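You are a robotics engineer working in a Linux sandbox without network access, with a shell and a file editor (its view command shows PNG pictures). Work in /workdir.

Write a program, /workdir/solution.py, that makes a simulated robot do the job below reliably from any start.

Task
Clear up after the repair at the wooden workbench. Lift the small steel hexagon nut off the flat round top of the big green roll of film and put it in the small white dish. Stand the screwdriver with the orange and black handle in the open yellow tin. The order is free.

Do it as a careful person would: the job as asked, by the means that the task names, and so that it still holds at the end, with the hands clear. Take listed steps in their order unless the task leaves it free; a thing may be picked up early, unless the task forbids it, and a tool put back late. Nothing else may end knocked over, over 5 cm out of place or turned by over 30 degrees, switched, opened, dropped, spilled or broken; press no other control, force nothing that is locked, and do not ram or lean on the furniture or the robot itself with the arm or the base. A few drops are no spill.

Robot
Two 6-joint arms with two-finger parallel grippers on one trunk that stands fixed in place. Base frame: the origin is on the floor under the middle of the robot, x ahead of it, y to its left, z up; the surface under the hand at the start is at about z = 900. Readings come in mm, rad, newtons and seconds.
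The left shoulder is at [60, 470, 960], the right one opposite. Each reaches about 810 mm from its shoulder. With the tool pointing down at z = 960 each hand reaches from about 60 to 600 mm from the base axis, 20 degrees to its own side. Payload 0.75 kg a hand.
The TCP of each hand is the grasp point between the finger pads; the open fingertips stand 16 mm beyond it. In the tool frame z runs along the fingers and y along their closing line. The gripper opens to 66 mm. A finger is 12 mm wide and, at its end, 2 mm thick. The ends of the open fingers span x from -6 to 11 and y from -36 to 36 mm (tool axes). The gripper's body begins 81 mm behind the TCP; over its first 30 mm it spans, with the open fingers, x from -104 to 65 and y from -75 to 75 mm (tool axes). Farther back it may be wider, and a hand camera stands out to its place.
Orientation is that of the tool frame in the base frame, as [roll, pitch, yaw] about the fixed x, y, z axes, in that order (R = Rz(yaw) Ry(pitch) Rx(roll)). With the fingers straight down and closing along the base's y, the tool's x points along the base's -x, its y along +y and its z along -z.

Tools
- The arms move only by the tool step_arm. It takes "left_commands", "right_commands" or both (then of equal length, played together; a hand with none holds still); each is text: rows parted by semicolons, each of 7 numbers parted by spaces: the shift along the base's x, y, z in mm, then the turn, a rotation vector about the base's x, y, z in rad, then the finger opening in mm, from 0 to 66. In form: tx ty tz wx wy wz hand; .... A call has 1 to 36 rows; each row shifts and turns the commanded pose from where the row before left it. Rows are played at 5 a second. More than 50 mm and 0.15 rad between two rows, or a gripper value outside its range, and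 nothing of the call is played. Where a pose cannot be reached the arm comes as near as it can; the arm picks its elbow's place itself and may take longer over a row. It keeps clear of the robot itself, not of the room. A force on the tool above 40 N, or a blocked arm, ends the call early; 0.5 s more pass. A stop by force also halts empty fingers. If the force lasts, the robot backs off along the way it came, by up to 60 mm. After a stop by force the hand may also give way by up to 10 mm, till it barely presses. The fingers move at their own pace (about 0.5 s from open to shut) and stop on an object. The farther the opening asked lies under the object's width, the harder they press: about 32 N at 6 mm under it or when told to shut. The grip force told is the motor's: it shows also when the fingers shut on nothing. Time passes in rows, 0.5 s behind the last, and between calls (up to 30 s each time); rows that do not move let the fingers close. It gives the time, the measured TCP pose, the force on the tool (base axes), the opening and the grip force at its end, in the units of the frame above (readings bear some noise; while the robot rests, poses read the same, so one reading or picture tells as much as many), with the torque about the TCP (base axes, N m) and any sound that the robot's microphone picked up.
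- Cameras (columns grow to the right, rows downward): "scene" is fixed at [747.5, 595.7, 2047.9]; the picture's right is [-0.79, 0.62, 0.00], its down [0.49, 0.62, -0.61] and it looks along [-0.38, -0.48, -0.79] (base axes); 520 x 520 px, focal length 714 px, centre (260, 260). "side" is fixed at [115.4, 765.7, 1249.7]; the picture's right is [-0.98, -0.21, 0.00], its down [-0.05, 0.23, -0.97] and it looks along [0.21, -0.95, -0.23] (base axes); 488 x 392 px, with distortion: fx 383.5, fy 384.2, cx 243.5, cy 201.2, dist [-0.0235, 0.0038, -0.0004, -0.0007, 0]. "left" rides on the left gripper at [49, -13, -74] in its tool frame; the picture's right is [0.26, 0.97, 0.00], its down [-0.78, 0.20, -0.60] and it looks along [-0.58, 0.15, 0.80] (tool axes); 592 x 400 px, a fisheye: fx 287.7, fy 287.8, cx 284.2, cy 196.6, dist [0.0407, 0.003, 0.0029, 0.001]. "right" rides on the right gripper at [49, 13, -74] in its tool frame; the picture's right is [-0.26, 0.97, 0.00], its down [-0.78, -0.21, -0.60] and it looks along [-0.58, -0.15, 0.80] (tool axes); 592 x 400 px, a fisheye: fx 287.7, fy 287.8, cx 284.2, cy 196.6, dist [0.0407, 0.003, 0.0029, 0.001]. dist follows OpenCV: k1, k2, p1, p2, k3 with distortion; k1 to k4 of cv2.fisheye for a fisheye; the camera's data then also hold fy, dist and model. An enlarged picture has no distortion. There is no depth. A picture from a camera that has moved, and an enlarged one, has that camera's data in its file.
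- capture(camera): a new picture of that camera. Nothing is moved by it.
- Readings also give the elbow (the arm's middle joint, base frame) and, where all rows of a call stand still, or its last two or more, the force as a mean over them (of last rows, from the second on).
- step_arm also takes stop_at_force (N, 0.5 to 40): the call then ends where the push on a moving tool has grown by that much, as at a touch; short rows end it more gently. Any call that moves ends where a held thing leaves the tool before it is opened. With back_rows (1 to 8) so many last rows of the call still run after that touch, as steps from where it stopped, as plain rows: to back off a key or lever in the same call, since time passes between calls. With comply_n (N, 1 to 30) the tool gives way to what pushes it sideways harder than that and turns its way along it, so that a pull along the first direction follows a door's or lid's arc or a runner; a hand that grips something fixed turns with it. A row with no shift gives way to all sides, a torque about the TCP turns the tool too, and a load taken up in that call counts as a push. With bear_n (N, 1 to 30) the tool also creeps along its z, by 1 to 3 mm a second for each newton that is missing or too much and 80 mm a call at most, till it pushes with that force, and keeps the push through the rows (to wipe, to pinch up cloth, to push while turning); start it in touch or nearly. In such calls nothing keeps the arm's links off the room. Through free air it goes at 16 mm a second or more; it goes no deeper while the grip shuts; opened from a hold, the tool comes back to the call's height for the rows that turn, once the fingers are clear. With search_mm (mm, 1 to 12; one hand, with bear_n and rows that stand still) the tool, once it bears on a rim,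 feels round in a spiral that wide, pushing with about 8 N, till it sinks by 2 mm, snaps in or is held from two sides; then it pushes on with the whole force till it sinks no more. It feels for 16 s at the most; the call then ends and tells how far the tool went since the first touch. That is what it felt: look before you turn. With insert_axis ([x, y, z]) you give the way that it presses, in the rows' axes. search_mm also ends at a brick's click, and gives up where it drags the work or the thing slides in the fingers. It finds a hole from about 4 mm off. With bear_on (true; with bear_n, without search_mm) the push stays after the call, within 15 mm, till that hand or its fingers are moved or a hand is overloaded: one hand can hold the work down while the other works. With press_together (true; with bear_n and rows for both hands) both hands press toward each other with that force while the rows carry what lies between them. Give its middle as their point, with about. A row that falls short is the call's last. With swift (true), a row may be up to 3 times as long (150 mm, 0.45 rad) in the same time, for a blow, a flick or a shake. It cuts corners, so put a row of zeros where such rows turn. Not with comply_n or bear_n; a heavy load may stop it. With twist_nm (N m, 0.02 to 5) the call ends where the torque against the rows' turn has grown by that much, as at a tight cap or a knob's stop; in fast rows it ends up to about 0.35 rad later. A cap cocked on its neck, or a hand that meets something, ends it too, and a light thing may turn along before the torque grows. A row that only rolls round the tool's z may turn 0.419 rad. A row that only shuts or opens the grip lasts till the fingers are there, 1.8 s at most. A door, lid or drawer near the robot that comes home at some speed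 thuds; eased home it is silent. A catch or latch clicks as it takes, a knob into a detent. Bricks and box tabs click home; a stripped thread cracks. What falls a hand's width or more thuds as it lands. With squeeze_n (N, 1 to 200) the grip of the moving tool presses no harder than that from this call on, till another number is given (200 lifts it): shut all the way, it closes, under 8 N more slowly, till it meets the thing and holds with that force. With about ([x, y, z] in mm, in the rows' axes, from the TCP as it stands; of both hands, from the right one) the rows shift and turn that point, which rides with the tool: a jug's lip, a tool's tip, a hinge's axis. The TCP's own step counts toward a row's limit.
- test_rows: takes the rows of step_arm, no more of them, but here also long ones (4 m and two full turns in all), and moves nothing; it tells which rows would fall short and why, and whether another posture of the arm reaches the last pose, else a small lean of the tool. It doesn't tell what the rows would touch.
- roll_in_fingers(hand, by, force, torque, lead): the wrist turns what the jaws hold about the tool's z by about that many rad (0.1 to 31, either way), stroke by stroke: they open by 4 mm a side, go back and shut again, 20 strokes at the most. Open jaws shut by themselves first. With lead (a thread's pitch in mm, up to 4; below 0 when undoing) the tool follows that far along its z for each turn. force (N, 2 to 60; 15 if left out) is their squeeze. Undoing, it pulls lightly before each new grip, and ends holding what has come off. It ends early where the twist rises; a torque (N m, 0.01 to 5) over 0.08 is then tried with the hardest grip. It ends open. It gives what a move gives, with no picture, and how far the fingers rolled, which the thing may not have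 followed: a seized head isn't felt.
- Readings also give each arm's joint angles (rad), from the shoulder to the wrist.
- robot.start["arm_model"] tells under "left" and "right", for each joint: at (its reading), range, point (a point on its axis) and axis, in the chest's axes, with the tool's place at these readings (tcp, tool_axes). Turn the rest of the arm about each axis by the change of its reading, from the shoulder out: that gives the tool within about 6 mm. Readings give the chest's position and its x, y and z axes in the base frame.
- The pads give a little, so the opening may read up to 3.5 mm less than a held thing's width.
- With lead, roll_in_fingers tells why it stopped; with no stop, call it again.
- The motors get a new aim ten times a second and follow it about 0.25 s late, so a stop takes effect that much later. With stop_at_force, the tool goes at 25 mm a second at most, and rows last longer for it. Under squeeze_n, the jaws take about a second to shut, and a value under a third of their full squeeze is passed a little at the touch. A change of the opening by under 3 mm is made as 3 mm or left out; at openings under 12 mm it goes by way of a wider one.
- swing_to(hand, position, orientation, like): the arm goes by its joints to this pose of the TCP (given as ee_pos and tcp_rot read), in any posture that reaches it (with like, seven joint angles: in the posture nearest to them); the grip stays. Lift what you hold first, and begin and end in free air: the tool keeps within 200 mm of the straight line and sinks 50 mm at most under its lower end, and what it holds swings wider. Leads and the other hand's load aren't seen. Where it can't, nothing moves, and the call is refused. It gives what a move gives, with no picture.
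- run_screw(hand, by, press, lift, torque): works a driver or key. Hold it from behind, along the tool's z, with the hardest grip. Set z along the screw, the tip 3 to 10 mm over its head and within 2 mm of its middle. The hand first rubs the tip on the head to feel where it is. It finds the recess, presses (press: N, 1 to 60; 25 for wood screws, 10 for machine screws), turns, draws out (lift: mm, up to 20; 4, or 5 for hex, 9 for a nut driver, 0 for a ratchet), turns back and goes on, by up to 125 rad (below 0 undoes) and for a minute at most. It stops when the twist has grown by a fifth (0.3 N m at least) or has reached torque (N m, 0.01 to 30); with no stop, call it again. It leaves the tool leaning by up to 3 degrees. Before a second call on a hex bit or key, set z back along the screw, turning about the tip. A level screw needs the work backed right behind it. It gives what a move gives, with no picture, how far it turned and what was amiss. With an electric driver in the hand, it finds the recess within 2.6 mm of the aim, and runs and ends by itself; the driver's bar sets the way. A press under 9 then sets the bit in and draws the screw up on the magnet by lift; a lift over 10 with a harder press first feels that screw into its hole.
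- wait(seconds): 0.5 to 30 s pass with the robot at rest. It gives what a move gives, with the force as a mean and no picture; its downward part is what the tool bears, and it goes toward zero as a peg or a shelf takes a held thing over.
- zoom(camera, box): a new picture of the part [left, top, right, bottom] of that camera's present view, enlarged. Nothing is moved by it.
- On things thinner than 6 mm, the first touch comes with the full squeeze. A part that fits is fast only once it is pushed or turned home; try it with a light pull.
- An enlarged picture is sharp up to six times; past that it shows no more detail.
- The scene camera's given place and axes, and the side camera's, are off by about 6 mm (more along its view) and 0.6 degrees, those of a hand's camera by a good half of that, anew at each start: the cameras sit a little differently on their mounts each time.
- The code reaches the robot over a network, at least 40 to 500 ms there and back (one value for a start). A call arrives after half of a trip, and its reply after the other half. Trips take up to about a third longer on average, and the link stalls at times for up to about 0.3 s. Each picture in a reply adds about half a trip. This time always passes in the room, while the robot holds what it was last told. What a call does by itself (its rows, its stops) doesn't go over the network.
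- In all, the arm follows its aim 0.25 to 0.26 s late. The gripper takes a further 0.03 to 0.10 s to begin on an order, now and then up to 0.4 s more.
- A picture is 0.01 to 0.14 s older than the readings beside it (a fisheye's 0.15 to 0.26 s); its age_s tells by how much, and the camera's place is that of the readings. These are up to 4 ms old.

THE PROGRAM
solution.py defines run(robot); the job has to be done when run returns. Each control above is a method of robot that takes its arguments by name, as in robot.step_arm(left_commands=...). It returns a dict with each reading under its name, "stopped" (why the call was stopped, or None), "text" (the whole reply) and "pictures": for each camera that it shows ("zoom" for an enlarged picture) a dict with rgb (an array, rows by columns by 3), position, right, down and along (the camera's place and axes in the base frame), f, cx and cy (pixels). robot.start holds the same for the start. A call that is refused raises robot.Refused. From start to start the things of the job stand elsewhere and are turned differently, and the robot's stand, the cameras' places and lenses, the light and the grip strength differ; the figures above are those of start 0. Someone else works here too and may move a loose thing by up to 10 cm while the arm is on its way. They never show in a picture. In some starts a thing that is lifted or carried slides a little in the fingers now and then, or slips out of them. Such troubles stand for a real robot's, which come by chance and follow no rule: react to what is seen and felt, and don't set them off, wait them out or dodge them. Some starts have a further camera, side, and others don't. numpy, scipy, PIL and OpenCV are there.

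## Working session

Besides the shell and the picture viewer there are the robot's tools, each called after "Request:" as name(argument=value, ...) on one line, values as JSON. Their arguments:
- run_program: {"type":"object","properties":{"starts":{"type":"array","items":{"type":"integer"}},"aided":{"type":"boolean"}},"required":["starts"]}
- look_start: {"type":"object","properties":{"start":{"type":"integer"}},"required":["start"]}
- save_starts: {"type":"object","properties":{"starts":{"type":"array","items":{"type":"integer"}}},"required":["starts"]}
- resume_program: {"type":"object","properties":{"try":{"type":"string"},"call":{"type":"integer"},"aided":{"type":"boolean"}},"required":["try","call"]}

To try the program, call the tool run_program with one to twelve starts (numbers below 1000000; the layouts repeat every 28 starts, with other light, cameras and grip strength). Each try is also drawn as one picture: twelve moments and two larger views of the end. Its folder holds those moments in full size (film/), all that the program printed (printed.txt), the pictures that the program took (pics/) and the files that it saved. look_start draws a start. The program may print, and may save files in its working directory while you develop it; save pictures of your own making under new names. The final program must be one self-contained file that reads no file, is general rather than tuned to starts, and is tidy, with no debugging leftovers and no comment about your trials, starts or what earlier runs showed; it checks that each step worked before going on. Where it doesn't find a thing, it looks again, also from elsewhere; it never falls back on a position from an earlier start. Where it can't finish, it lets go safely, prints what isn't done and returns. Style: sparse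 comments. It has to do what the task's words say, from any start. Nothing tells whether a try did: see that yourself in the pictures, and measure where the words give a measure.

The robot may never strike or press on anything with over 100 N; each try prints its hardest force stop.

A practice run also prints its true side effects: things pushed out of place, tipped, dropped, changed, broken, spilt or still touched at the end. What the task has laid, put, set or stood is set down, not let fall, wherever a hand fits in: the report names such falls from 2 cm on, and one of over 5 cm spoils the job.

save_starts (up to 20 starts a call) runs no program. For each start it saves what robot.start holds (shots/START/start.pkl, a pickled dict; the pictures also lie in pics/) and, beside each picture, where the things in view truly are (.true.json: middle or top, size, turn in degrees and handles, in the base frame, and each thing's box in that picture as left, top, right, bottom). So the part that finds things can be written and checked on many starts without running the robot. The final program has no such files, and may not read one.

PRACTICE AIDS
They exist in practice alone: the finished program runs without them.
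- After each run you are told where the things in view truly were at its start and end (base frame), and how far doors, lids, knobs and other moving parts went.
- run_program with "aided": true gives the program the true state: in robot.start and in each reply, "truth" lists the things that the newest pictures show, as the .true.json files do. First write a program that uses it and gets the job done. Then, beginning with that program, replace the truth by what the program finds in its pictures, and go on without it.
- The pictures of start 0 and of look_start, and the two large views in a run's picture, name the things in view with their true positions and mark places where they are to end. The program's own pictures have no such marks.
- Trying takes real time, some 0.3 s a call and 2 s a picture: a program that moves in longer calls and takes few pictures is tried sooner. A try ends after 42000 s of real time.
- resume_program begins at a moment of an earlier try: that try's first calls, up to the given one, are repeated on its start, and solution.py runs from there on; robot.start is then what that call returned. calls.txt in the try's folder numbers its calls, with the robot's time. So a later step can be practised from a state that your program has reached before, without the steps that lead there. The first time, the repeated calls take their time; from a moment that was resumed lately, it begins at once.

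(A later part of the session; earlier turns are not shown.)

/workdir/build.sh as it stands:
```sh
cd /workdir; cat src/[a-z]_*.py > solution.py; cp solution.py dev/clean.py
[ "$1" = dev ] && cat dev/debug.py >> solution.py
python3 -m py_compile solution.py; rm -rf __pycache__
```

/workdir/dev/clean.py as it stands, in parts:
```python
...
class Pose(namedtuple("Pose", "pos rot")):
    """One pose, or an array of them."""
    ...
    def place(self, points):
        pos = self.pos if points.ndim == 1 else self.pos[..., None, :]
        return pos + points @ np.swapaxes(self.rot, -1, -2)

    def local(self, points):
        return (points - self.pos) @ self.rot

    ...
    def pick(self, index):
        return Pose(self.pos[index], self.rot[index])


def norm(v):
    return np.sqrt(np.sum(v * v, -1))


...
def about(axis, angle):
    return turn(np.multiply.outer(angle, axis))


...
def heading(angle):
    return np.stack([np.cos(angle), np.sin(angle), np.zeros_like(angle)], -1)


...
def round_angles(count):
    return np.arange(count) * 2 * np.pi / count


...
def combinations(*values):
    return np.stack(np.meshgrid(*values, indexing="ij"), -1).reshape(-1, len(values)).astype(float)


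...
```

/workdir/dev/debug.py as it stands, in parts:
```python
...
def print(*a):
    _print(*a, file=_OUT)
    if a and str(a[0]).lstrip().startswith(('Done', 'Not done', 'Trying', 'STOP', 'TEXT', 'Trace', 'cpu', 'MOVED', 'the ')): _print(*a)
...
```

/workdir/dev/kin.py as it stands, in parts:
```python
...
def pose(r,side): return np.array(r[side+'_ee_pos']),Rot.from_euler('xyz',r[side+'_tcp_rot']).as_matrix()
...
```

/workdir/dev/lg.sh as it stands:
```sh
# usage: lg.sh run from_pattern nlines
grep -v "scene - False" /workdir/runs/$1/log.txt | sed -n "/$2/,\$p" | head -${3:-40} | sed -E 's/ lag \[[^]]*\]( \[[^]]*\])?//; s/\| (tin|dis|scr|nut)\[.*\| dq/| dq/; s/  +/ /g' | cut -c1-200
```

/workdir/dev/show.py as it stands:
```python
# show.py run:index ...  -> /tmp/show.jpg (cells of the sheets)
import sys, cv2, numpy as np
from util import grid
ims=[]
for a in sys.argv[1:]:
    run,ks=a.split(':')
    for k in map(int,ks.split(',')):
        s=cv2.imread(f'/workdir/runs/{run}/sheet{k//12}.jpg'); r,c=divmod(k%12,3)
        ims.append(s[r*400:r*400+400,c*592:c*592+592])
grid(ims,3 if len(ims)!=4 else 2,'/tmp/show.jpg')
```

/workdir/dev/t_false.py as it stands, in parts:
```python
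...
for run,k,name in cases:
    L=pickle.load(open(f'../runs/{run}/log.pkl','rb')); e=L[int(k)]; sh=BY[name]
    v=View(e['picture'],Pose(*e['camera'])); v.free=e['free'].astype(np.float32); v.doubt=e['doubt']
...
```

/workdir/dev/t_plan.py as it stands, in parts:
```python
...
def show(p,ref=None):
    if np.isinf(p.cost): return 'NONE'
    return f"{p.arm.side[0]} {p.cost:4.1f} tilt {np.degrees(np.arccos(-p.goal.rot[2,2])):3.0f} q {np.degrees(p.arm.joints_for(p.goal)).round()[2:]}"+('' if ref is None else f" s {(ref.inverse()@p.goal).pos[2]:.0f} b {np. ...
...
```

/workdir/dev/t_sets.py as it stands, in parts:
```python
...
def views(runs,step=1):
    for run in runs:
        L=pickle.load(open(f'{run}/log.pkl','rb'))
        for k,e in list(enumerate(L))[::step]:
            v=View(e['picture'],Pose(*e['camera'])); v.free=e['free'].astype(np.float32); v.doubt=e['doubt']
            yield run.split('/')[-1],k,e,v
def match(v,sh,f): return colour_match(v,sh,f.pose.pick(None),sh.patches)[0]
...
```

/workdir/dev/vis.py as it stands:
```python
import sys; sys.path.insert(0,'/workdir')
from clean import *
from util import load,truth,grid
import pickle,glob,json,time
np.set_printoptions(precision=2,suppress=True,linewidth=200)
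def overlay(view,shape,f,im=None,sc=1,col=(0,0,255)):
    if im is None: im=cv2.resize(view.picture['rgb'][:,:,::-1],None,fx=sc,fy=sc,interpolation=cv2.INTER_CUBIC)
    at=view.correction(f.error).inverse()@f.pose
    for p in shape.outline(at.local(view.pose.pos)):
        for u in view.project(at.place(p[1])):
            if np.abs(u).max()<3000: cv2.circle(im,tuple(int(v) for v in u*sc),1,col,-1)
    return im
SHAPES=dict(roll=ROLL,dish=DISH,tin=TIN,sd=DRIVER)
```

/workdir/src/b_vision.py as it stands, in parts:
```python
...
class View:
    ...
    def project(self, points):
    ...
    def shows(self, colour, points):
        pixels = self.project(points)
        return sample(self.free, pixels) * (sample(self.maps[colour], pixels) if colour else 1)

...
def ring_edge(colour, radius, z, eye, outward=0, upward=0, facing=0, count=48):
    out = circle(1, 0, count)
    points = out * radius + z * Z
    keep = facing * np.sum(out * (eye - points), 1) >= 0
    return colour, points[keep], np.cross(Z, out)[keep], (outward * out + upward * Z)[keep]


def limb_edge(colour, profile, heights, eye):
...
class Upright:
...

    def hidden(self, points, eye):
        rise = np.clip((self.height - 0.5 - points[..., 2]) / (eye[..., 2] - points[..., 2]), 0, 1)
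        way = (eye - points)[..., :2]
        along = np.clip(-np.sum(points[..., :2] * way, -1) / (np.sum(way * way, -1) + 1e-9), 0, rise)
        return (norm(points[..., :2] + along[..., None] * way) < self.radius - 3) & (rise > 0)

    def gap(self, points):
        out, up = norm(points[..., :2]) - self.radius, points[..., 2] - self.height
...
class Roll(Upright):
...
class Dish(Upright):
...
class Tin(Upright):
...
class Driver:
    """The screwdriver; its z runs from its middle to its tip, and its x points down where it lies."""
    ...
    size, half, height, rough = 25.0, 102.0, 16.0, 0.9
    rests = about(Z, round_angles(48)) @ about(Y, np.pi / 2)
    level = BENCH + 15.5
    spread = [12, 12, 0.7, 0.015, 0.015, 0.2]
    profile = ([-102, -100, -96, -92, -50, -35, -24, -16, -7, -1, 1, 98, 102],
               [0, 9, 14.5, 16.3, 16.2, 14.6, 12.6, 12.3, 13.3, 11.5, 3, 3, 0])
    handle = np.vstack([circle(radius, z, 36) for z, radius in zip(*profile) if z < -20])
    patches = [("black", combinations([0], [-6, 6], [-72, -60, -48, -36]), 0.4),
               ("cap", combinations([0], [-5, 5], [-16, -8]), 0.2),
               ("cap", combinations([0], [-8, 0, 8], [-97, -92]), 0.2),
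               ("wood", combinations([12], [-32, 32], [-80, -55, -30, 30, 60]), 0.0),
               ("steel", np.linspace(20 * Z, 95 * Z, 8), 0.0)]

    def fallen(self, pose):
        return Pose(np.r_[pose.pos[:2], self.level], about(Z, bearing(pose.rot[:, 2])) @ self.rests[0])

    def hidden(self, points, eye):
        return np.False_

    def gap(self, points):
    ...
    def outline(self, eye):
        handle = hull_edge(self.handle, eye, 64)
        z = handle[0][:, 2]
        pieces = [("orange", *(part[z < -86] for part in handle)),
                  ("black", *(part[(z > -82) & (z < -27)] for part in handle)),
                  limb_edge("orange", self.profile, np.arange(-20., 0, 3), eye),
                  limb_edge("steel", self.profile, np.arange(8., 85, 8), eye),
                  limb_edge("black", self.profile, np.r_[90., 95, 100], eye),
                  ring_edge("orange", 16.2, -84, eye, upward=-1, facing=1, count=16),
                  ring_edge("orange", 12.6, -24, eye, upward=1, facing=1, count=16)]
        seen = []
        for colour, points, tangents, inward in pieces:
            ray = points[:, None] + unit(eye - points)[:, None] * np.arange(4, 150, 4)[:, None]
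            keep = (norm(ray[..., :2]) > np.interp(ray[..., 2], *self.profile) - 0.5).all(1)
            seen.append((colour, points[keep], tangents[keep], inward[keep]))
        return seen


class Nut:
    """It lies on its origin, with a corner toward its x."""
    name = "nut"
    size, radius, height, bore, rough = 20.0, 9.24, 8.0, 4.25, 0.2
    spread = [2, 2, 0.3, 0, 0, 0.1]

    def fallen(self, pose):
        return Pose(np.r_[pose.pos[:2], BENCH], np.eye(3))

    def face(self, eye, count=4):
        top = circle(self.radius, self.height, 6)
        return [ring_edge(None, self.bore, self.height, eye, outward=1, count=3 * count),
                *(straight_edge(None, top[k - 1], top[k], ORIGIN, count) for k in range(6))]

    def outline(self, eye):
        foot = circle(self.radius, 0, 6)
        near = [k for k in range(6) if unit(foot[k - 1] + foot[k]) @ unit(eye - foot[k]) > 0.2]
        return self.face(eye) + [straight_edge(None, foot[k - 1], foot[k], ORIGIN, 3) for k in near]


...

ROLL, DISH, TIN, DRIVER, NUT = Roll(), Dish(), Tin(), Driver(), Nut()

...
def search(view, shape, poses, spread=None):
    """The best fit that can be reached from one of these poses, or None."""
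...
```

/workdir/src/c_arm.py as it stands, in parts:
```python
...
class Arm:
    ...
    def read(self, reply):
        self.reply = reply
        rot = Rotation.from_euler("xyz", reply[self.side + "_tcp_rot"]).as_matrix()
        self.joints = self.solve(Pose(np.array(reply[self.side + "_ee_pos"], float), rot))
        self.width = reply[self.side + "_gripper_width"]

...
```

View /tmp/show.jpg

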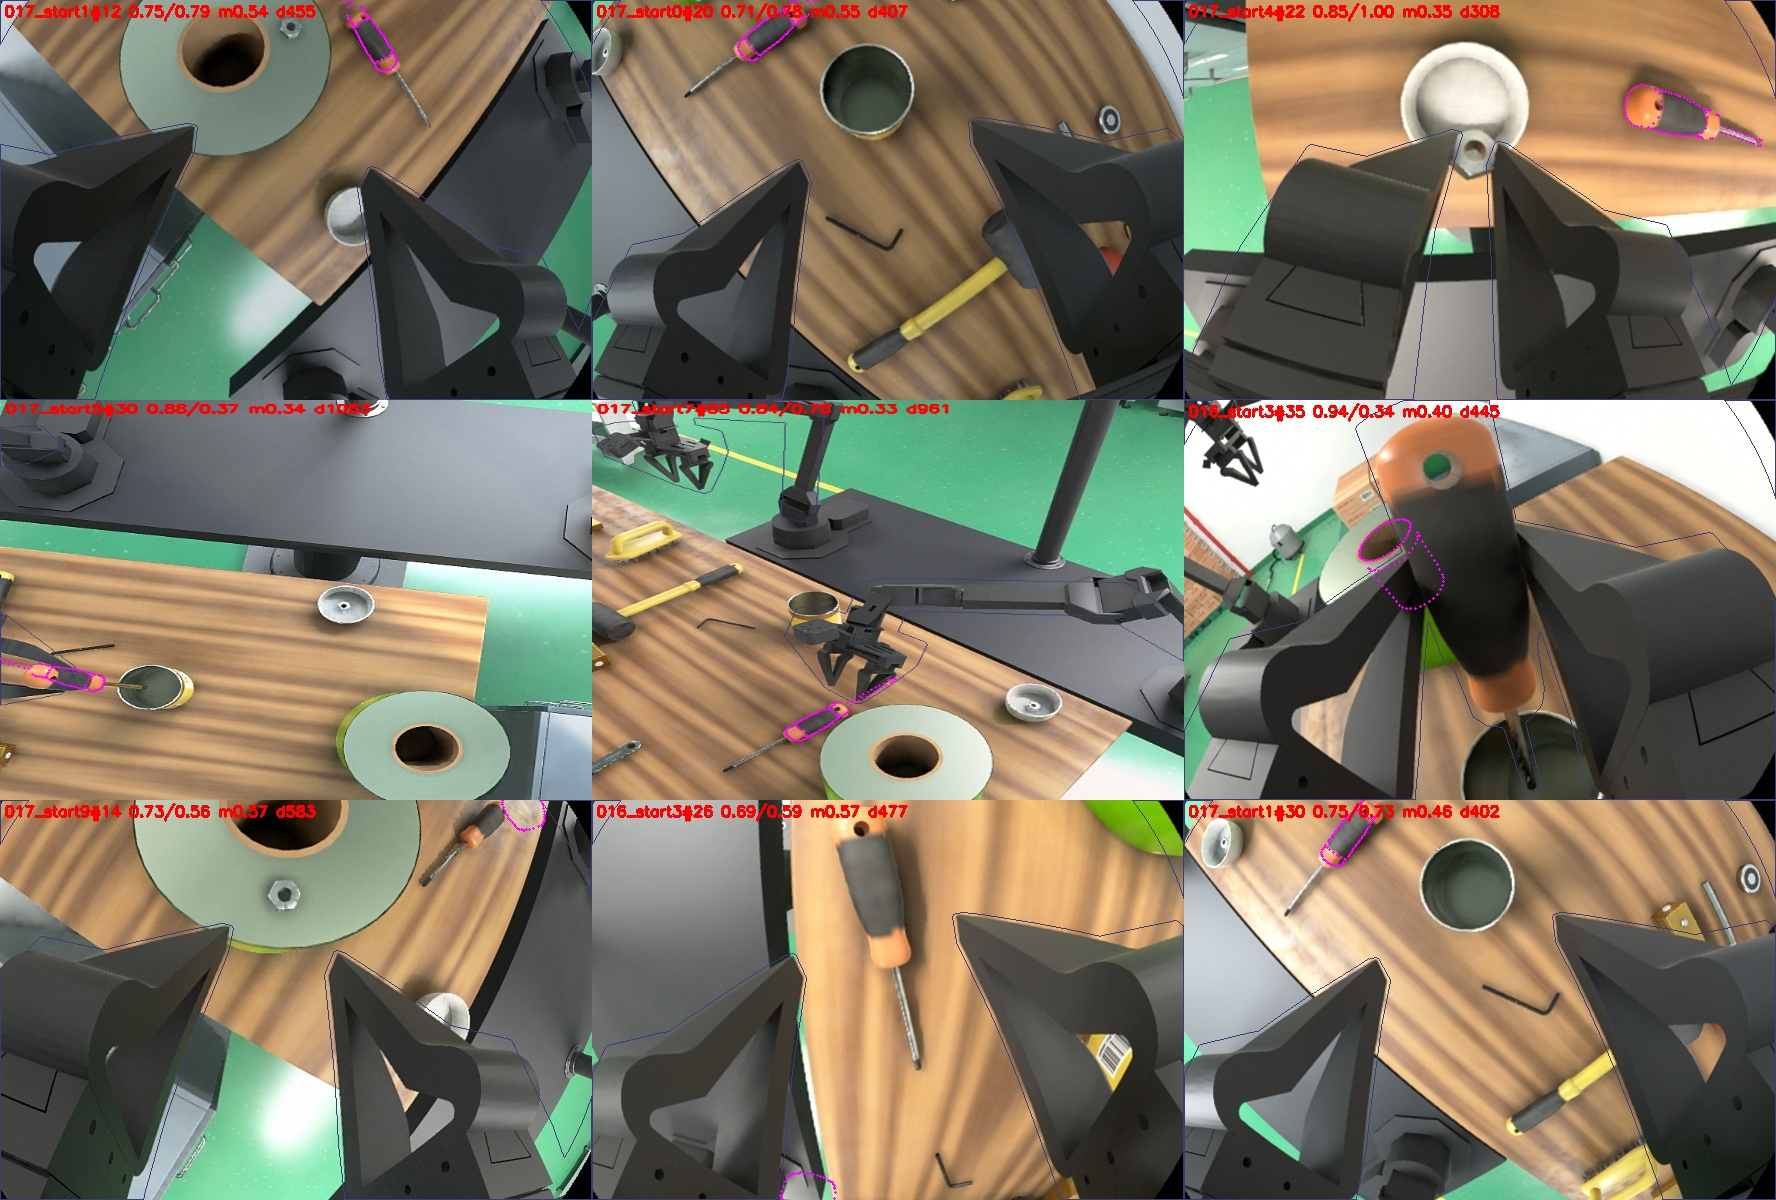

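```bash
cd /workdir/dev && grep -n -B1 "standing" ../runs/01[67]_start*/log.txt | grep -v "^--" | sed -E 's/\| (tin|dis|scr|nut)\[.*\| dq/| dq/; s/  +/ /g; s/..\/runs\///; s/\/log.txt//' | cut -c1-170 | grep -A1 -E "#(2[5-9]|[3-9][0-9])" | head -70
```

```text
016_start3-94-[94.5] #37 right tin True | film 0.77/0.97 dish 0.93/0.52 tin 0.82/1.00 | dq [ 0.5 -0.5 -0. -0.9 -0.9 -0.5] tcp [ 526.1 -143.9 1068. ]
016_start3:95: standing True ['0.68/1.00', '0.66/1.00', '0.66/1.00', '0.22/0.62'] [-23.4 -39.8 -88.7]
--
017_start0-89-[126.6] #35 right tin True | tin 0.89/1.00 | dq [ 1.4 -0. 0.1 -4.1 -0.6 -2.8] tcp [ 454.6 -113.1 1042.9]
017_start0:90: standing True ['0.79/1.00', '0.79/1.00', '0.25/1.00', '0.75/1.00'] [-36.2 -27.6 -89. ]
017_start1-82-[91.8] #30 right tin True | fing 0.89/1.00 dish 1.00/1.00 scre 0.79/0.99 tin 1.00/1.00 | dq [ 0.6 0. -0.6 -1.5 0.4 2.4] tcp [ 476.4 -254.3 1170.7]
017_start1:83: standing False ['0.00/0.49', '0.00/0.48'] 
017_start1-118-[134.8] #45 right tin True | tin 0.91/1.00 | dq [ 0.4 0.4 -1.2 -1.2 1.3 2.7] tcp [ 454.7 -171. 1066. ]
017_start1:119: standing True ['0.73/1.00', '0.72/1.00', '0.73/1.00', '0.19/0.78'] [-34. 19.8 -91.9]
017_start2-76-[78.7] #28 right tin True | fing 0.58/1.00 scre 0.87/0.37 tin 1.00/1.00 | dq [ 0.3 -1.2 2.5 -0.4 -3.1 1.6] tcp [ 341.2 -203.3 1164.6]
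017_start2:77: standing False ['0.00/0.48', '0.00/0.60'] 
017_start2-99-[102.5] #38 right tin True | scre 0.86/0.43 tin 1.00/1.00 | dq [ 0.4 -1.3 1.6 0.5 -2.3 2.6] tcp [ 344.3 -200.7 1182.5]
017_start2:100: standing False ['0.14/0.88', '0.00/0.69', '0.00/0.66'] 
017_start2-122-[125.8] #48 right tin True | scre 0.82/0.74 tin 1.00/1.00 | dq [ 0. -0.8 0.7 1. -1.8 2.7] tcp [ 344.3 -197.8 1179.1]
017_start2:123: standing False ['0.00/0.96', '0.00/0.68', '0.00/0.98', '0.00/0.67'] 
017_start2-143-[147.9] #58 right tin True | scre 0.88/0.55 tin 1.00/1.00 | dq [ 0.1 -0.7 0.5 1. -1.8 2.5] tcp [ 339.5 -174.9 1177.9]
017_start2:144: standing False ['0.17/0.89', '0.00/0.55', '0.00/0.75'] 
017_start2-164-[169.2] #68 right tin True | scre 0.88/0.54 tin 1.00/1.00 | dq [ 0.2 -0.7 0.3 0.9 -1.8 2.3] tcp [ 339.2 -174.2 1177.8]
017_start2:165: standing False ['0.21/0.88', '0.00/0.56', '0.00/0.75'] 
017_start2-185-[191.0] #78 right tin True | scre 0.77/0.54 tin 1.00/1.00 | dq [ 0.2 -0.6 0.2 0.9 -1.8 1.8] tcp [ 338. -174.8 1179. ]
017_start2:186: standing False ['0.00/0.94', '0.00/0.57', '0.00/0.50', '0.00/0.77'] 
017_start2-221-[223.0] #93 right tin True | tin 0.90/1.00 | dq [ 0.1 -0.3 -0.3 0.6 -1.5 2. ] tcp [ 344.9 -175.4 1127.6]
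017_start2:222: standing True ['0.62/1.00', '0.00/0.46', '0.00/0.50', '0.62/1.00'] [ 2.3 -52.9 -84.8]
017_start4-81-[95.3] #30 right tin True | fing 1.00/1.00 film 0.99/0.95 scre 0.91/1.00 tin 0.91/1.00 | dq [ 0.3 1.1 -2.4 -2.6 2.5 -0.4] tcp [ 511.6 -133.9 1154.3]
017_start4:82: standing False [] 
017_start4-117-[138.4] #45 right tin True | film 0.70/0.96 dish 1.00/0.41 tin 0.93/1.00 | dq [-0.6 -0. -0.3 -1.9 1.1 -0.5] tcp [ 567.3 -159.2 1062.3]
017_start4:118: standing True ['0.66/1.00', '0.71/1.00', '0.23/0.76', '0.69/1.00'] [-25.1 -40.4 -87.9]
--
017_start5-90-[107.4] #35 right tin True | fing 0.99/1.00 film 0.80/0.67 dish 0.85/1.00 tin 0.82/1.00 | dq [ 1.4 0.2 -0.7 -4.8 0.6 1.8] tcp [ 539.7 -316.4 1069.9]
017_start5:91: standing False ['0.56/1.00'] 
017_start5-94-[112.4] #37 right tin True | dish 0.94/1.00 tin 0.71/1.00 | dq [ 1.4 0.2 -0.6 -4.9 0.6 1.6] tcp [ 513.8 -247.7 1162.8]
017_start5:95: standing False ['0.57/0.96', '0.17/0.59', '0.14/1.00', '0.22/1.00'] 
017_start5-124-[184.9] #50 right tin True | dish 0.94/1.00 tin 0.71/1.00 | dq [ 1.5 0.1 -0.5 -5. 0.6 1.6] tcp [ 512.6 -250.8 1164.1]
017_start5:125: standing False ['0.15/1.00', '0.17/0.54', '0.13/1.00', '0.11/1.00'] 
017_start5-154-[239.2] #64 right tin True | dish 0.96/1.00 scre 0.40/0.72 tin 0.71/1.00 | dq [ 1.6 0.1 -0.5 -5.1 0.5 1.6] tcp [ 513.1 -250.8 1164.4]
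017_start5:155: standing False ['0.21/1.00', '0.15/1.00', '0.17/0.55', '0.00/1.00'] 
017_start5-185-[296.4] #78 right tin True | dish 0.96/1.00 scre 0.22/0.42 tin 0.73/1.00 | dq [ 1.5 -0. -0.3 -5.1 0.5 1.6] tcp [ 511. -250.4 1163.6]
017_start5:186: standing False ['0.36/1.00', '0.15/1.00', '0.13/0.61', '0.00/1.00'] 
017_start5-215-[351.9] #92 right tin True | dish 0.96/1.00 scre 0.21/0.40 tin 0.73/1.00 | dq [ 1.4 -0.2 -0. -5. 0.5 1.6] tcp [ 510.6 -252.4 1164. ]
017_start5:216: standing False ['0.00/1.00', '0.12/0.62', '0.12/1.00', '0.00/1.00'] 
--
017_start6-76-[95.8] #28 right tin True | fing 0.60/1.00 tin 0.91/1.00 | dq [-1.4 -0.5 0.1 2.4 -0. -0.1] tcp [ 388.8 -229.9 1175.2]
017_start6:77: standing False ['0.00/0.69', '0.00/0.50'] 
017_start6-97-[128.5] #38 right tin True | tin 1.00/1.00 | dq [-0.6 -0.2 -0.6 0.9 0.6 0.4] tcp [ 394.2 -225.3 1173.7]
017_start6:98: standing False ['0.00/0.50'] 
017_start6-133-[179.7] #53 right tin True | tin 0.88/1.00 | dq [-0.7 -0.6 -0.3 0.8 0.7 0.4] tcp [ 394.8 -206.6 1113.3]
017_start6:134: standing True ['0.63/0.89', '0.00/0.52', '0.65/0.88', '0.00/0.43'] [ 4.7 -54.9 -83.4]
--
017_start7-82-[123.9] #32 right tin True | tin 1.00/1.00 | dq [-1.5 -2.1 1.5 4.6 -0.7 0.4] tcp [ 348.3 -173. 1173. ]
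017_start7:83: standing False ['0.00/0.45', '0.00/0.49', '0.00/0.72'] 
017_start7-105-[172.3] #42 right tin True | tin 1.00/1.00 | dq [-1.9 -2.5 1.7 4.9 -0.7 -0.1] tcp [ 350.1 -175.4 1171.5]
017_start7:106: standing False ['0.00/0.47', '0.00/0.48', '0.00/0.49', '0.00/0.72'] 
017_start7-128-[220.2] #52 right tin True | tin 1.00/1.00 | dq [-1.9 -2.3 1.5 5. -0.7 -0.3] tcp [ 350.7 -175.1 1171.3]
017_start7:129: standing False ['0.00/0.48', '0.00/0.49', '0.00/0.49', '0.00/0.71'] 
017_start7-148-[259.1] #60 right tin True | tin 1.00/1.00 | dq [-1.9 -2.1 1.1 5.1 -0.5 -0.4] tcp [ 351.5 -174.7 1170.5]
017_start7:149: standing False ['0.00/0.49', '0.00/0.48', '0.00/0.49', '0.00/0.70'] 
017_start7-168-[298.0] #68 right tin True | tin 1.00/1.00 | dq [-2. -2. 0.9 5.1 -0.4 -0.5] tcp [ 352.5 -173.7 1171.1]
017_start7:169: standing False ['0.00/0.49', '0.00/0.49', '0.00/0.49', '0.00/0.70'] 
017_start7-188-[337.2] #76 right tin True | tin 1.00/1.00 | dq [-1.9 -1.7 0.6 5.2 -0.4 -0.4] tcp [ 352.7 -173.7 1171.4]
017_start7:189: standing False ['0.00/0.49', '0.00/0.48', '0.00/0.49', '0.00/0.70'] 
017_start7-211-[385.2] #86 right tin True | tin 1.00/1.00 | dq [-1.9 -1.5 0.4 5.1 -0.3 -0.5] tcp [ 353.8 -172.6 1171. ]
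017_start7:212: standing False ['0.00/0.48', '0.00/0.49', '0.00/0.50', '0.00/0.70'] 
017_start9-82-[87.1] #30 right tin True | fing 0.94/1.00 film 0.98/0.55 dish 0.94/1.00 scre 0.82/0.66 tin 0.94/1.00 | dq [-1.2 0.3 -1.7 2.8 1.1 1.6] tcp [ 548.4 -186.5 11
017_start9:83: standing False ['0.00/0.59'] 
017_start9-118-[125.7] #45 right tin True | film 0.96/0.80 tin 0.86/1.00 | dq [-1.2 -0.6 0.2 3.6 0.3 0.8] tcp [ 468.2 -91.5 1054. ]
017_start9:119: standing True ['0.49/1.00'] [ 50.2 1. -86.5]
```

```bash
cd /workdir/dev && python3 show.py 017_start5:34,35,37 017_start9:44,45 017_start2:93 017_start6:53 017_start0:35 017_start4:45
```

```text
(no output)
```

View /tmp/show.jpg

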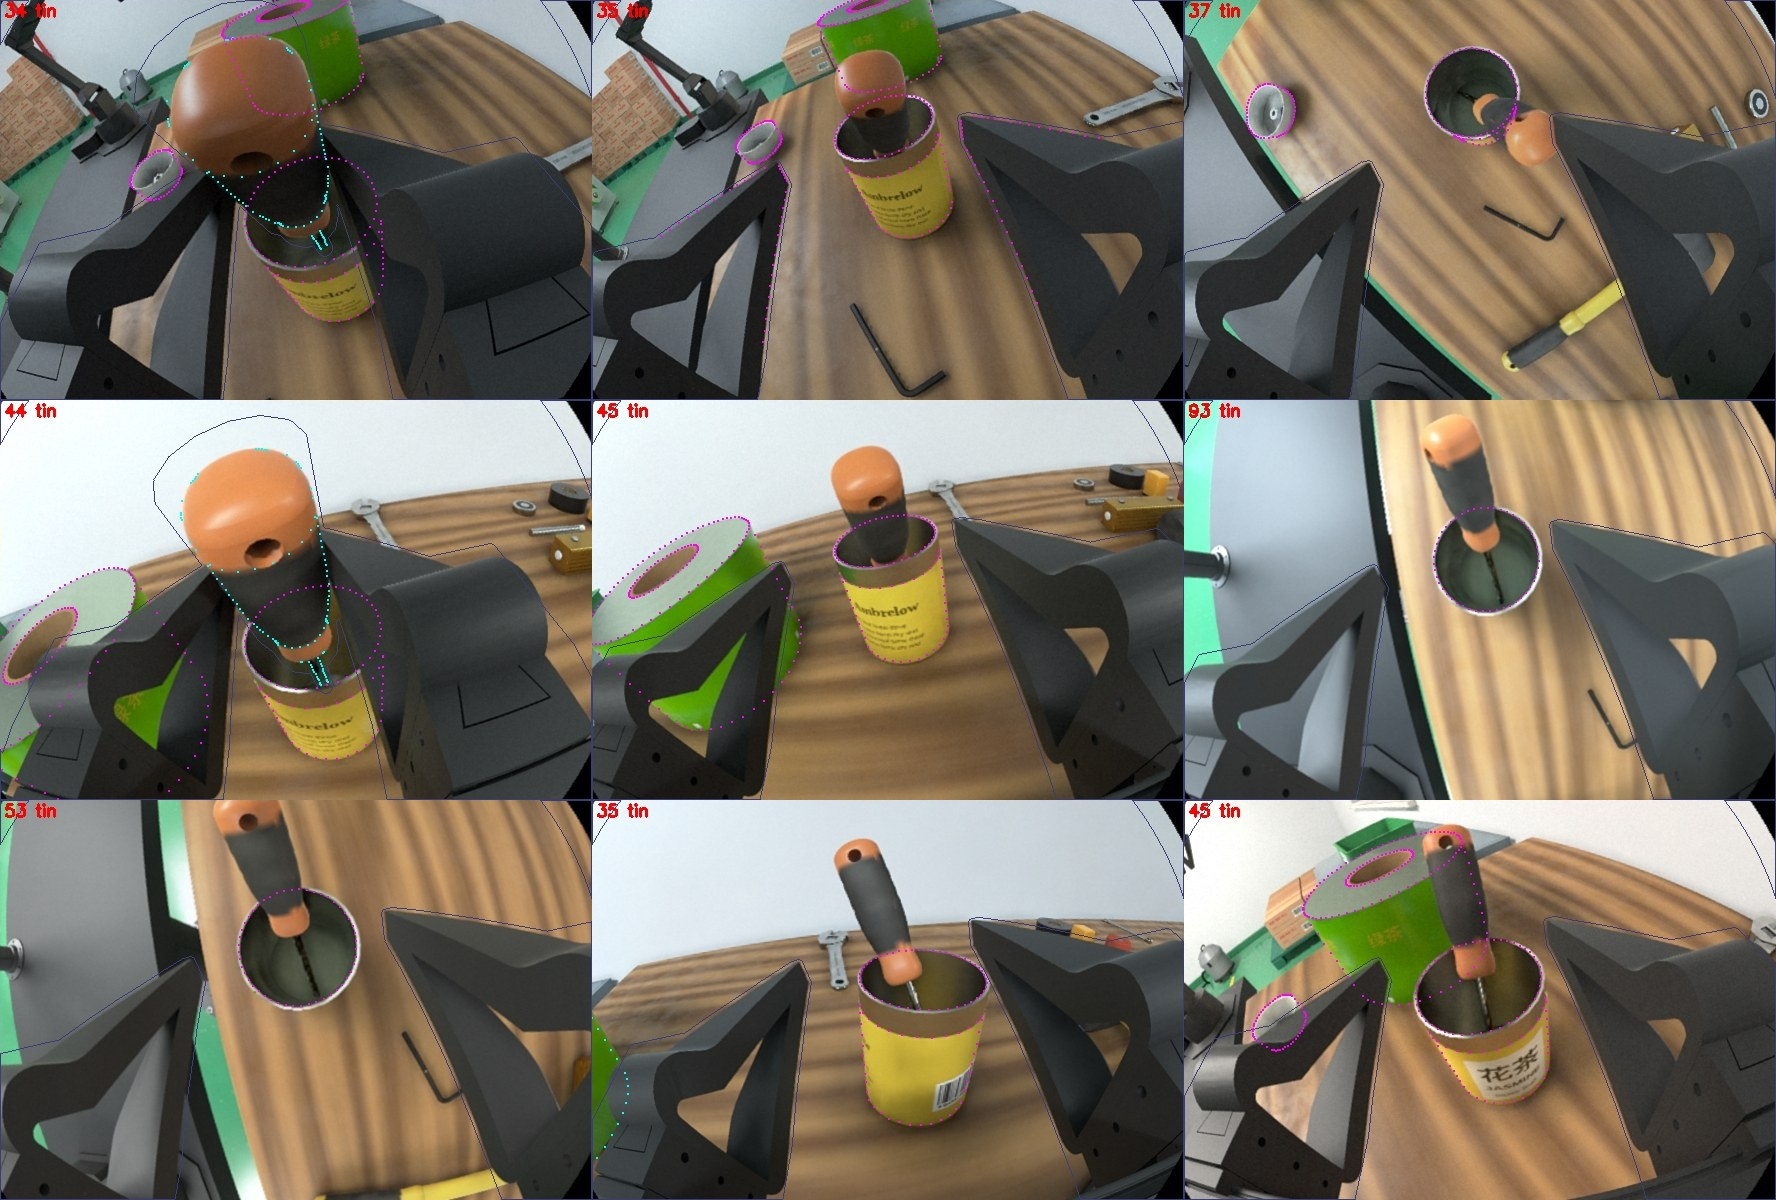

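```bash
cd /workdir && python3 - <<'E'
import re
p='src/b_vision.py'; s=open(p).read()
s=s.replace('''    def hidden(self, points, eye):
        return np.False_

    def gap(self, points):
        z = points[..., 2]''','''    def hidden(self, points, eye):
        way, bands = eye - points, [-84, -24, 1]
        surface = points[..., 2] + 15 * way[..., 2] / (norm(way[..., :2]) + 1e-9)
        return np.digitize(surface, bands) != np.digitize(points[..., 2], bands)

    def gap(self, points):
        z = points[..., 2]''')
s=s.replace('''                  limb_edge("steel", self.profile, np.arange(8., 85, 8), eye),
                  limb_edge("black", self.profile, np.r_[90., 95, 100], eye),
                  ring_edge("orange", 16.2, -84, eye, upward=-1, facing=1, count=16),
                  ring_edge("orange", 12.6, -24, eye, upward=1, facing=1, count=16)]''','''                  ring_edge("orange", 16.2, -84, eye, upward=-1, facing=1, count=16),
                  ring_edge("orange", 12.6, -24, eye, upward=1, facing=1, count=16),
                  limb_edge("steel", self.profile, np.arange(8., 85, 8), eye),
                  limb_edge("black", self.profile, np.r_[90., 95, 100], eye)]''')
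s=s.replace('''class Nut:
''','''class Handle(Driver):
    """What shows of the screwdriver when it stands in the tin."""
    spread = [5, 5, 2, 0.04, 0.04, 0.04]
    patches = Driver.patches[:3]

    def outline(self, eye):
        return super().outline(eye)[:5]


class Nut:
''')
s=s.replace("ROLL, DISH, TIN, DRIVER, NUT = Roll(), Dish(), Tin(), Driver(), Nut()","ROLL, DISH, TIN, DRIVER, HANDLE, NUT = Roll(), Dish(), Tin(), Driver(), Handle(), Nut()")
open(p,'w').write(s)
E
sh build.sh; cd dev; cat > t_stand.py <<'E'
from t_sets import *
def poses(tin):
    side, off = combinations(round_angles(60), [10, 20, 30, 38]).T
    rot = about(Z, side) @ about(Y, 0.255 + 0.0079 * off) @ about(X, np.pi)
    tips = tin - off[:, None] * heading(side) + TIN.floor * Z
    return Pose(tips - DRIVER.half * rot[..., 2], rot)
T=[];F=[]
for run,k,e,v in views(sorted(sum([glob.glob('../runs/'+a) for a in sys.argv[1:]],[]))):
    if 'tin' not in e['at'] or e['load'] or e['side']=='scene' or e['target'] not in('tin','screwdriver'): continue
    tin=e['at']['tin'][0]
    if v.shows(None,tin+105*Z)<1 : continue
    up=e['truth']['cross screwdriver']['centre'][2]>960
    f=search(v,HANDLE,poses(tin))
    r=(run[-3:],k,e['target'][:3],0,0,0,0,0) if not f else (run[-3:],k,e['target'][:3],f.support,f.seen,match(v,HANDLE,f),norm(f.pose.pos-e['truth']['cross screwdriver']['centre']),norm(tin-v.pose.pos))
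    (T if up else F).append(r)
print('true',len(T)); 
for r in sorted(T,key=lambda r:r[3]):
    if r[2]=='tin': print(' %s#%d %s %.2f/%.2f m%.2f err %.0f d %.0f'%r)
print('false',len(F))
for r in sorted(F,key=lambda r:-r[3])[:12]: print(' %s#%d %s %.2f/%.2f m%.2f err %.0f d %.0f'%r)
E
python3 t_stand.py '016_start3' '017*'
```

```text
Traceback (most recent call last):
  File "/workdir/dev/t_stand.py", line 11, in <module>
    if v.shows(None,tin+105*Z)<1 : continue
       ~~~~~~~^^^^^^^^^^^^^^^^
  File "/workdir/dev/clean.py", line 181, in shows
    return sample(self.free, pixels) * (sample(self.maps[colour], pixels) if colour else 1)
           ~~~~~~^^^^^^^^^^^^^^^^^^^
  File "/workdir/dev/clean.py", line 151, in sample
    return values.reshape(-1, *image.shape[2:])[:len(flat)].reshape(*pixels.shape[:-1], *image.shape[2:])
           ~~~~~~~~~~~~~~~~~~~~~~~~~~~~~~~~~~~~~~~~~~~~~~~~~~~~~~~~^^^^^^^^^^^^^^^^^^^^^^^^^^^^^^^^^^^^^^
TypeError: reshape() takes exactly 1 argument (0 given)
```

```bash
cd /workdir/dev; sed -i 's/v.shows(None,tin+105\*Z)<1 /v.shows(None,tin+105*Z[None])[0]<1/' t_stand.py; python3 t_stand.py '016_start3' '017*'
```

```text
true 41
 rt5#35 tin 0.00/0.00 m0.00 err 0 d 0
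 rt9#45 tin 0.62/1.00 m0.58 err 5 d 287
 rt5#120 tin 0.70/0.87 m0.52 err 8 d 354
 rt5#37 tin 0.71/0.84 m0.53 err 7 d 353
 rt5#78 tin 0.71/0.86 m0.53 err 7 d 354
 rt5#92 tin 0.72/0.87 m0.53 err 8 d 355
 rt5#64 tin 0.72/0.88 m0.52 err 7 d 355
 rt5#106 tin 0.72/0.88 m0.53 err 7 d 355
 rt5#50 tin 0.74/0.88 m0.51 err 7 d 355
 rt2#93 tin 0.81/1.00 m0.65 err 9 d 317
 rt6#53 tin 0.87/0.85 m0.80 err 1 d 295
 rt4#45 tin 0.89/1.00 m0.88 err 8 d 260
 rt0#35 tin 0.91/1.00 m0.72 err 9 d 247
 rt1#45 tin 0.92/1.00 m0.72 err 8 d 259
 rt3#37 tin 0.94/1.00 m0.88 err 7 d 257
false 34
 rt5#20 tin 0.14/1.00 m0.26 err 123 d 350
 rt3#22 tin 0.00/0.00 m0.00 err 0 d 0
 rt0#20 tin 0.00/0.00 m0.00 err 0 d 0
 rt1#30 tin 0.00/0.00 m0.00 err 0 d 0
 rt2#28 tin 0.00/0.00 m0.00 err 0 d 0
 rt2#30 scr 0.00/0.00 m0.00 err 0 d 0
 rt2#38 tin 0.00/0.00 m0.00 err 0 d 0
 rt2#40 scr 0.00/0.00 m0.00 err 0 d 0
 rt2#48 tin 0.00/0.00 m0.00 err 0 d 0
 rt2#50 scr 0.00/0.00 m0.00 err 0 d 0
 rt2#58 tin 0.00/0.00 m0.00 err 0 d 0
 rt2#60 scr 0.00/0.00 m0.00 err 0 d 0
```

```bash
cd /workdir && python3 - <<'E'
p='src/b_vision.py'; s=open(p).read()
s=s.replace('''               ("cap", combinations([0], [-5, 5], [-16, -8]), 0.2),
               ("cap", combinations([0], [-8, 0, 8], [-97, -92]), 0.2),
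''','''               ("cap", combinations([0], [-8, 0, 8], [-97, -92]), 0.2),
               ("cap", combinations([0], [-5, 5], [-16, -8]), 0.2),
''').replace("Driver.patches[:3]","Driver.patches[:2]")
open(p,'w').write(s)
E
sh build.sh; cd dev; python3 t_stand.py '016_start3' '017*'
```

```text
true 41
 rt5#35 tin 0.00/0.00 m0.00 err 0 d 0
 rt9#45 tin 0.62/1.00 m0.94 err 5 d 287
 rt5#120 tin 0.70/0.87 m0.85 err 8 d 354
 rt5#37 tin 0.71/0.84 m0.86 err 7 d 353
 rt5#78 tin 0.71/0.86 m0.86 err 7 d 354
 rt5#92 tin 0.72/0.87 m0.87 err 8 d 355
 rt5#64 tin 0.72/0.88 m0.85 err 7 d 355
 rt5#106 tin 0.72/0.88 m0.86 err 7 d 355
 rt5#50 tin 0.74/0.88 m0.84 err 7 d 355
 rt2#93 tin 0.81/1.00 m0.70 err 9 d 317
 rt6#53 tin 0.87/0.85 m0.87 err 1 d 295
 rt4#45 tin 0.89/1.00 m0.92 err 8 d 260
 rt0#35 tin 0.91/1.00 m0.79 err 9 d 247
 rt1#45 tin 0.92/1.00 m0.84 err 8 d 259
 rt3#37 tin 0.94/1.00 m0.92 err 7 d 257
false 34
 rt5#20 tin 0.14/1.00 m0.42 err 123 d 350
 rt3#22 tin 0.00/0.00 m0.00 err 0 d 0
 rt0#20 tin 0.00/0.00 m0.00 err 0 d 0
 rt1#30 tin 0.00/0.00 m0.00 err 0 d 0
 rt2#28 tin 0.00/0.00 m0.00 err 0 d 0
 rt2#30 scr 0.00/0.00 m0.00 err 0 d 0
 rt2#38 tin 0.00/0.00 m0.00 err 0 d 0
 rt2#40 scr 0.00/0.00 m0.00 err 0 d 0
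 rt2#48 tin 0.00/0.00 m0.00 err 0 d 0
 rt2#50 scr 0.00/0.00 m0.00 err 0 d 0
 rt2#58 tin 0.00/0.00 m0.00 err 0 d 0
 rt2#60 scr 0.00/0.00 m0.00 err 0 d 0
```

```bash
cd /workdir/dev; cat > t_x.py <<'E'
from t_sets import *
exec(open('t_stand.py').read().split('T=[]')[0])
for run,k,e,v in views(['../runs/017_start5']):
    if k!=35: continue
    tin=e['at']['tin'][0]; P=poses(tin); c=np.array(e['truth']['cross screwdriver']['centre'])
    print(e['truth']['cross screwdriver'], tin)
    for i in np.argsort(norm(P.pos-c))[:4]:
        at=P.pick(i)
        for col,pts,least in HANDLE.patches:
            print(i,col,v.shows(col,at.place(pts)).round(2),HANDLE.hidden(pts,at.local(v.pose.pos))*1, v.project(at.place(pts))[0])
    im=np.hstack([v.picture['rgb'][:,:,::-1]]+[cv2.cvtColor((v.maps[c]*255).astype(np.uint8),cv2.COLOR_GRAY2BGR) for c in('black','cap','orange','wood')]).reshape(400,5,592,3)[:260,:,170:400].reshape(260,-1,3)
    cv2.imwrite('/tmp/show.jpg',cv2.resize(im,None,fx=1.5,fy=1.5))
    for u in((280,80),(285,128),(270,135),(420,130),(120,300)): print(u,v.rgb[u[1],u[0]])
E
python3 t_x.py
```

```text
{'name': 'cross screwdriver', 'centre': [546.0, -205.0, 990.0], 'size': [204.0, 34.0, 31.0], 'yaw': 96.0, 'tilt': 115, 'foot_top_z': [890.0, 1091.0], 'handles': [[549.0, -231.0, 1041.0]]} [ 547.1 -188.   900. ]
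179 black [0.  0.  0.3 0.3 0.  0.4 0.2 0.1] [1 1 0 0 1 1 0 0] [283.7 109.5]
179 cap [1.  1.  0.9 1.  0.6 0.6] [0 0 0 0 0 0] [274.9  85.5]
183 black [0.  0.  0.1 0.5 0.  0.  0.2 0. ] [1 1 0 0 1 1 0 0] [293.5 105.5]
183 cap [1.  1.  1.  1.  0.9 1. ] [0 0 0 0 0 0] [289.3  79.7]
175 black [0.  0.1 0.2 0.4 0.  0.8 0.4 0.1] [1 1 0 0 1 1 0 0] [273.8 113. ]
175 cap [1.  1.  0.7 1.  0.6 0.6] [0 0 0 0 0 0] [260.4  90.8]
187 black [0.  0.  0.9 0.7 0.  0.  0.2 0.1] [1 1 0 0 1 1 0 0] [303.  101.2]
187 cap [1. 1. 1. 1. 1. 1.] [0 0 0 0 0 0] [303.   73.6]
(280, 80) [131.1  85.8  54.1]
(285, 128) [31.2 30.2 25. ]
(270, 135) [31.1 29.3 25.7]
(420, 130) [65.  71.  74.1]
(120, 300) [150.3 136.7 123.4]
```

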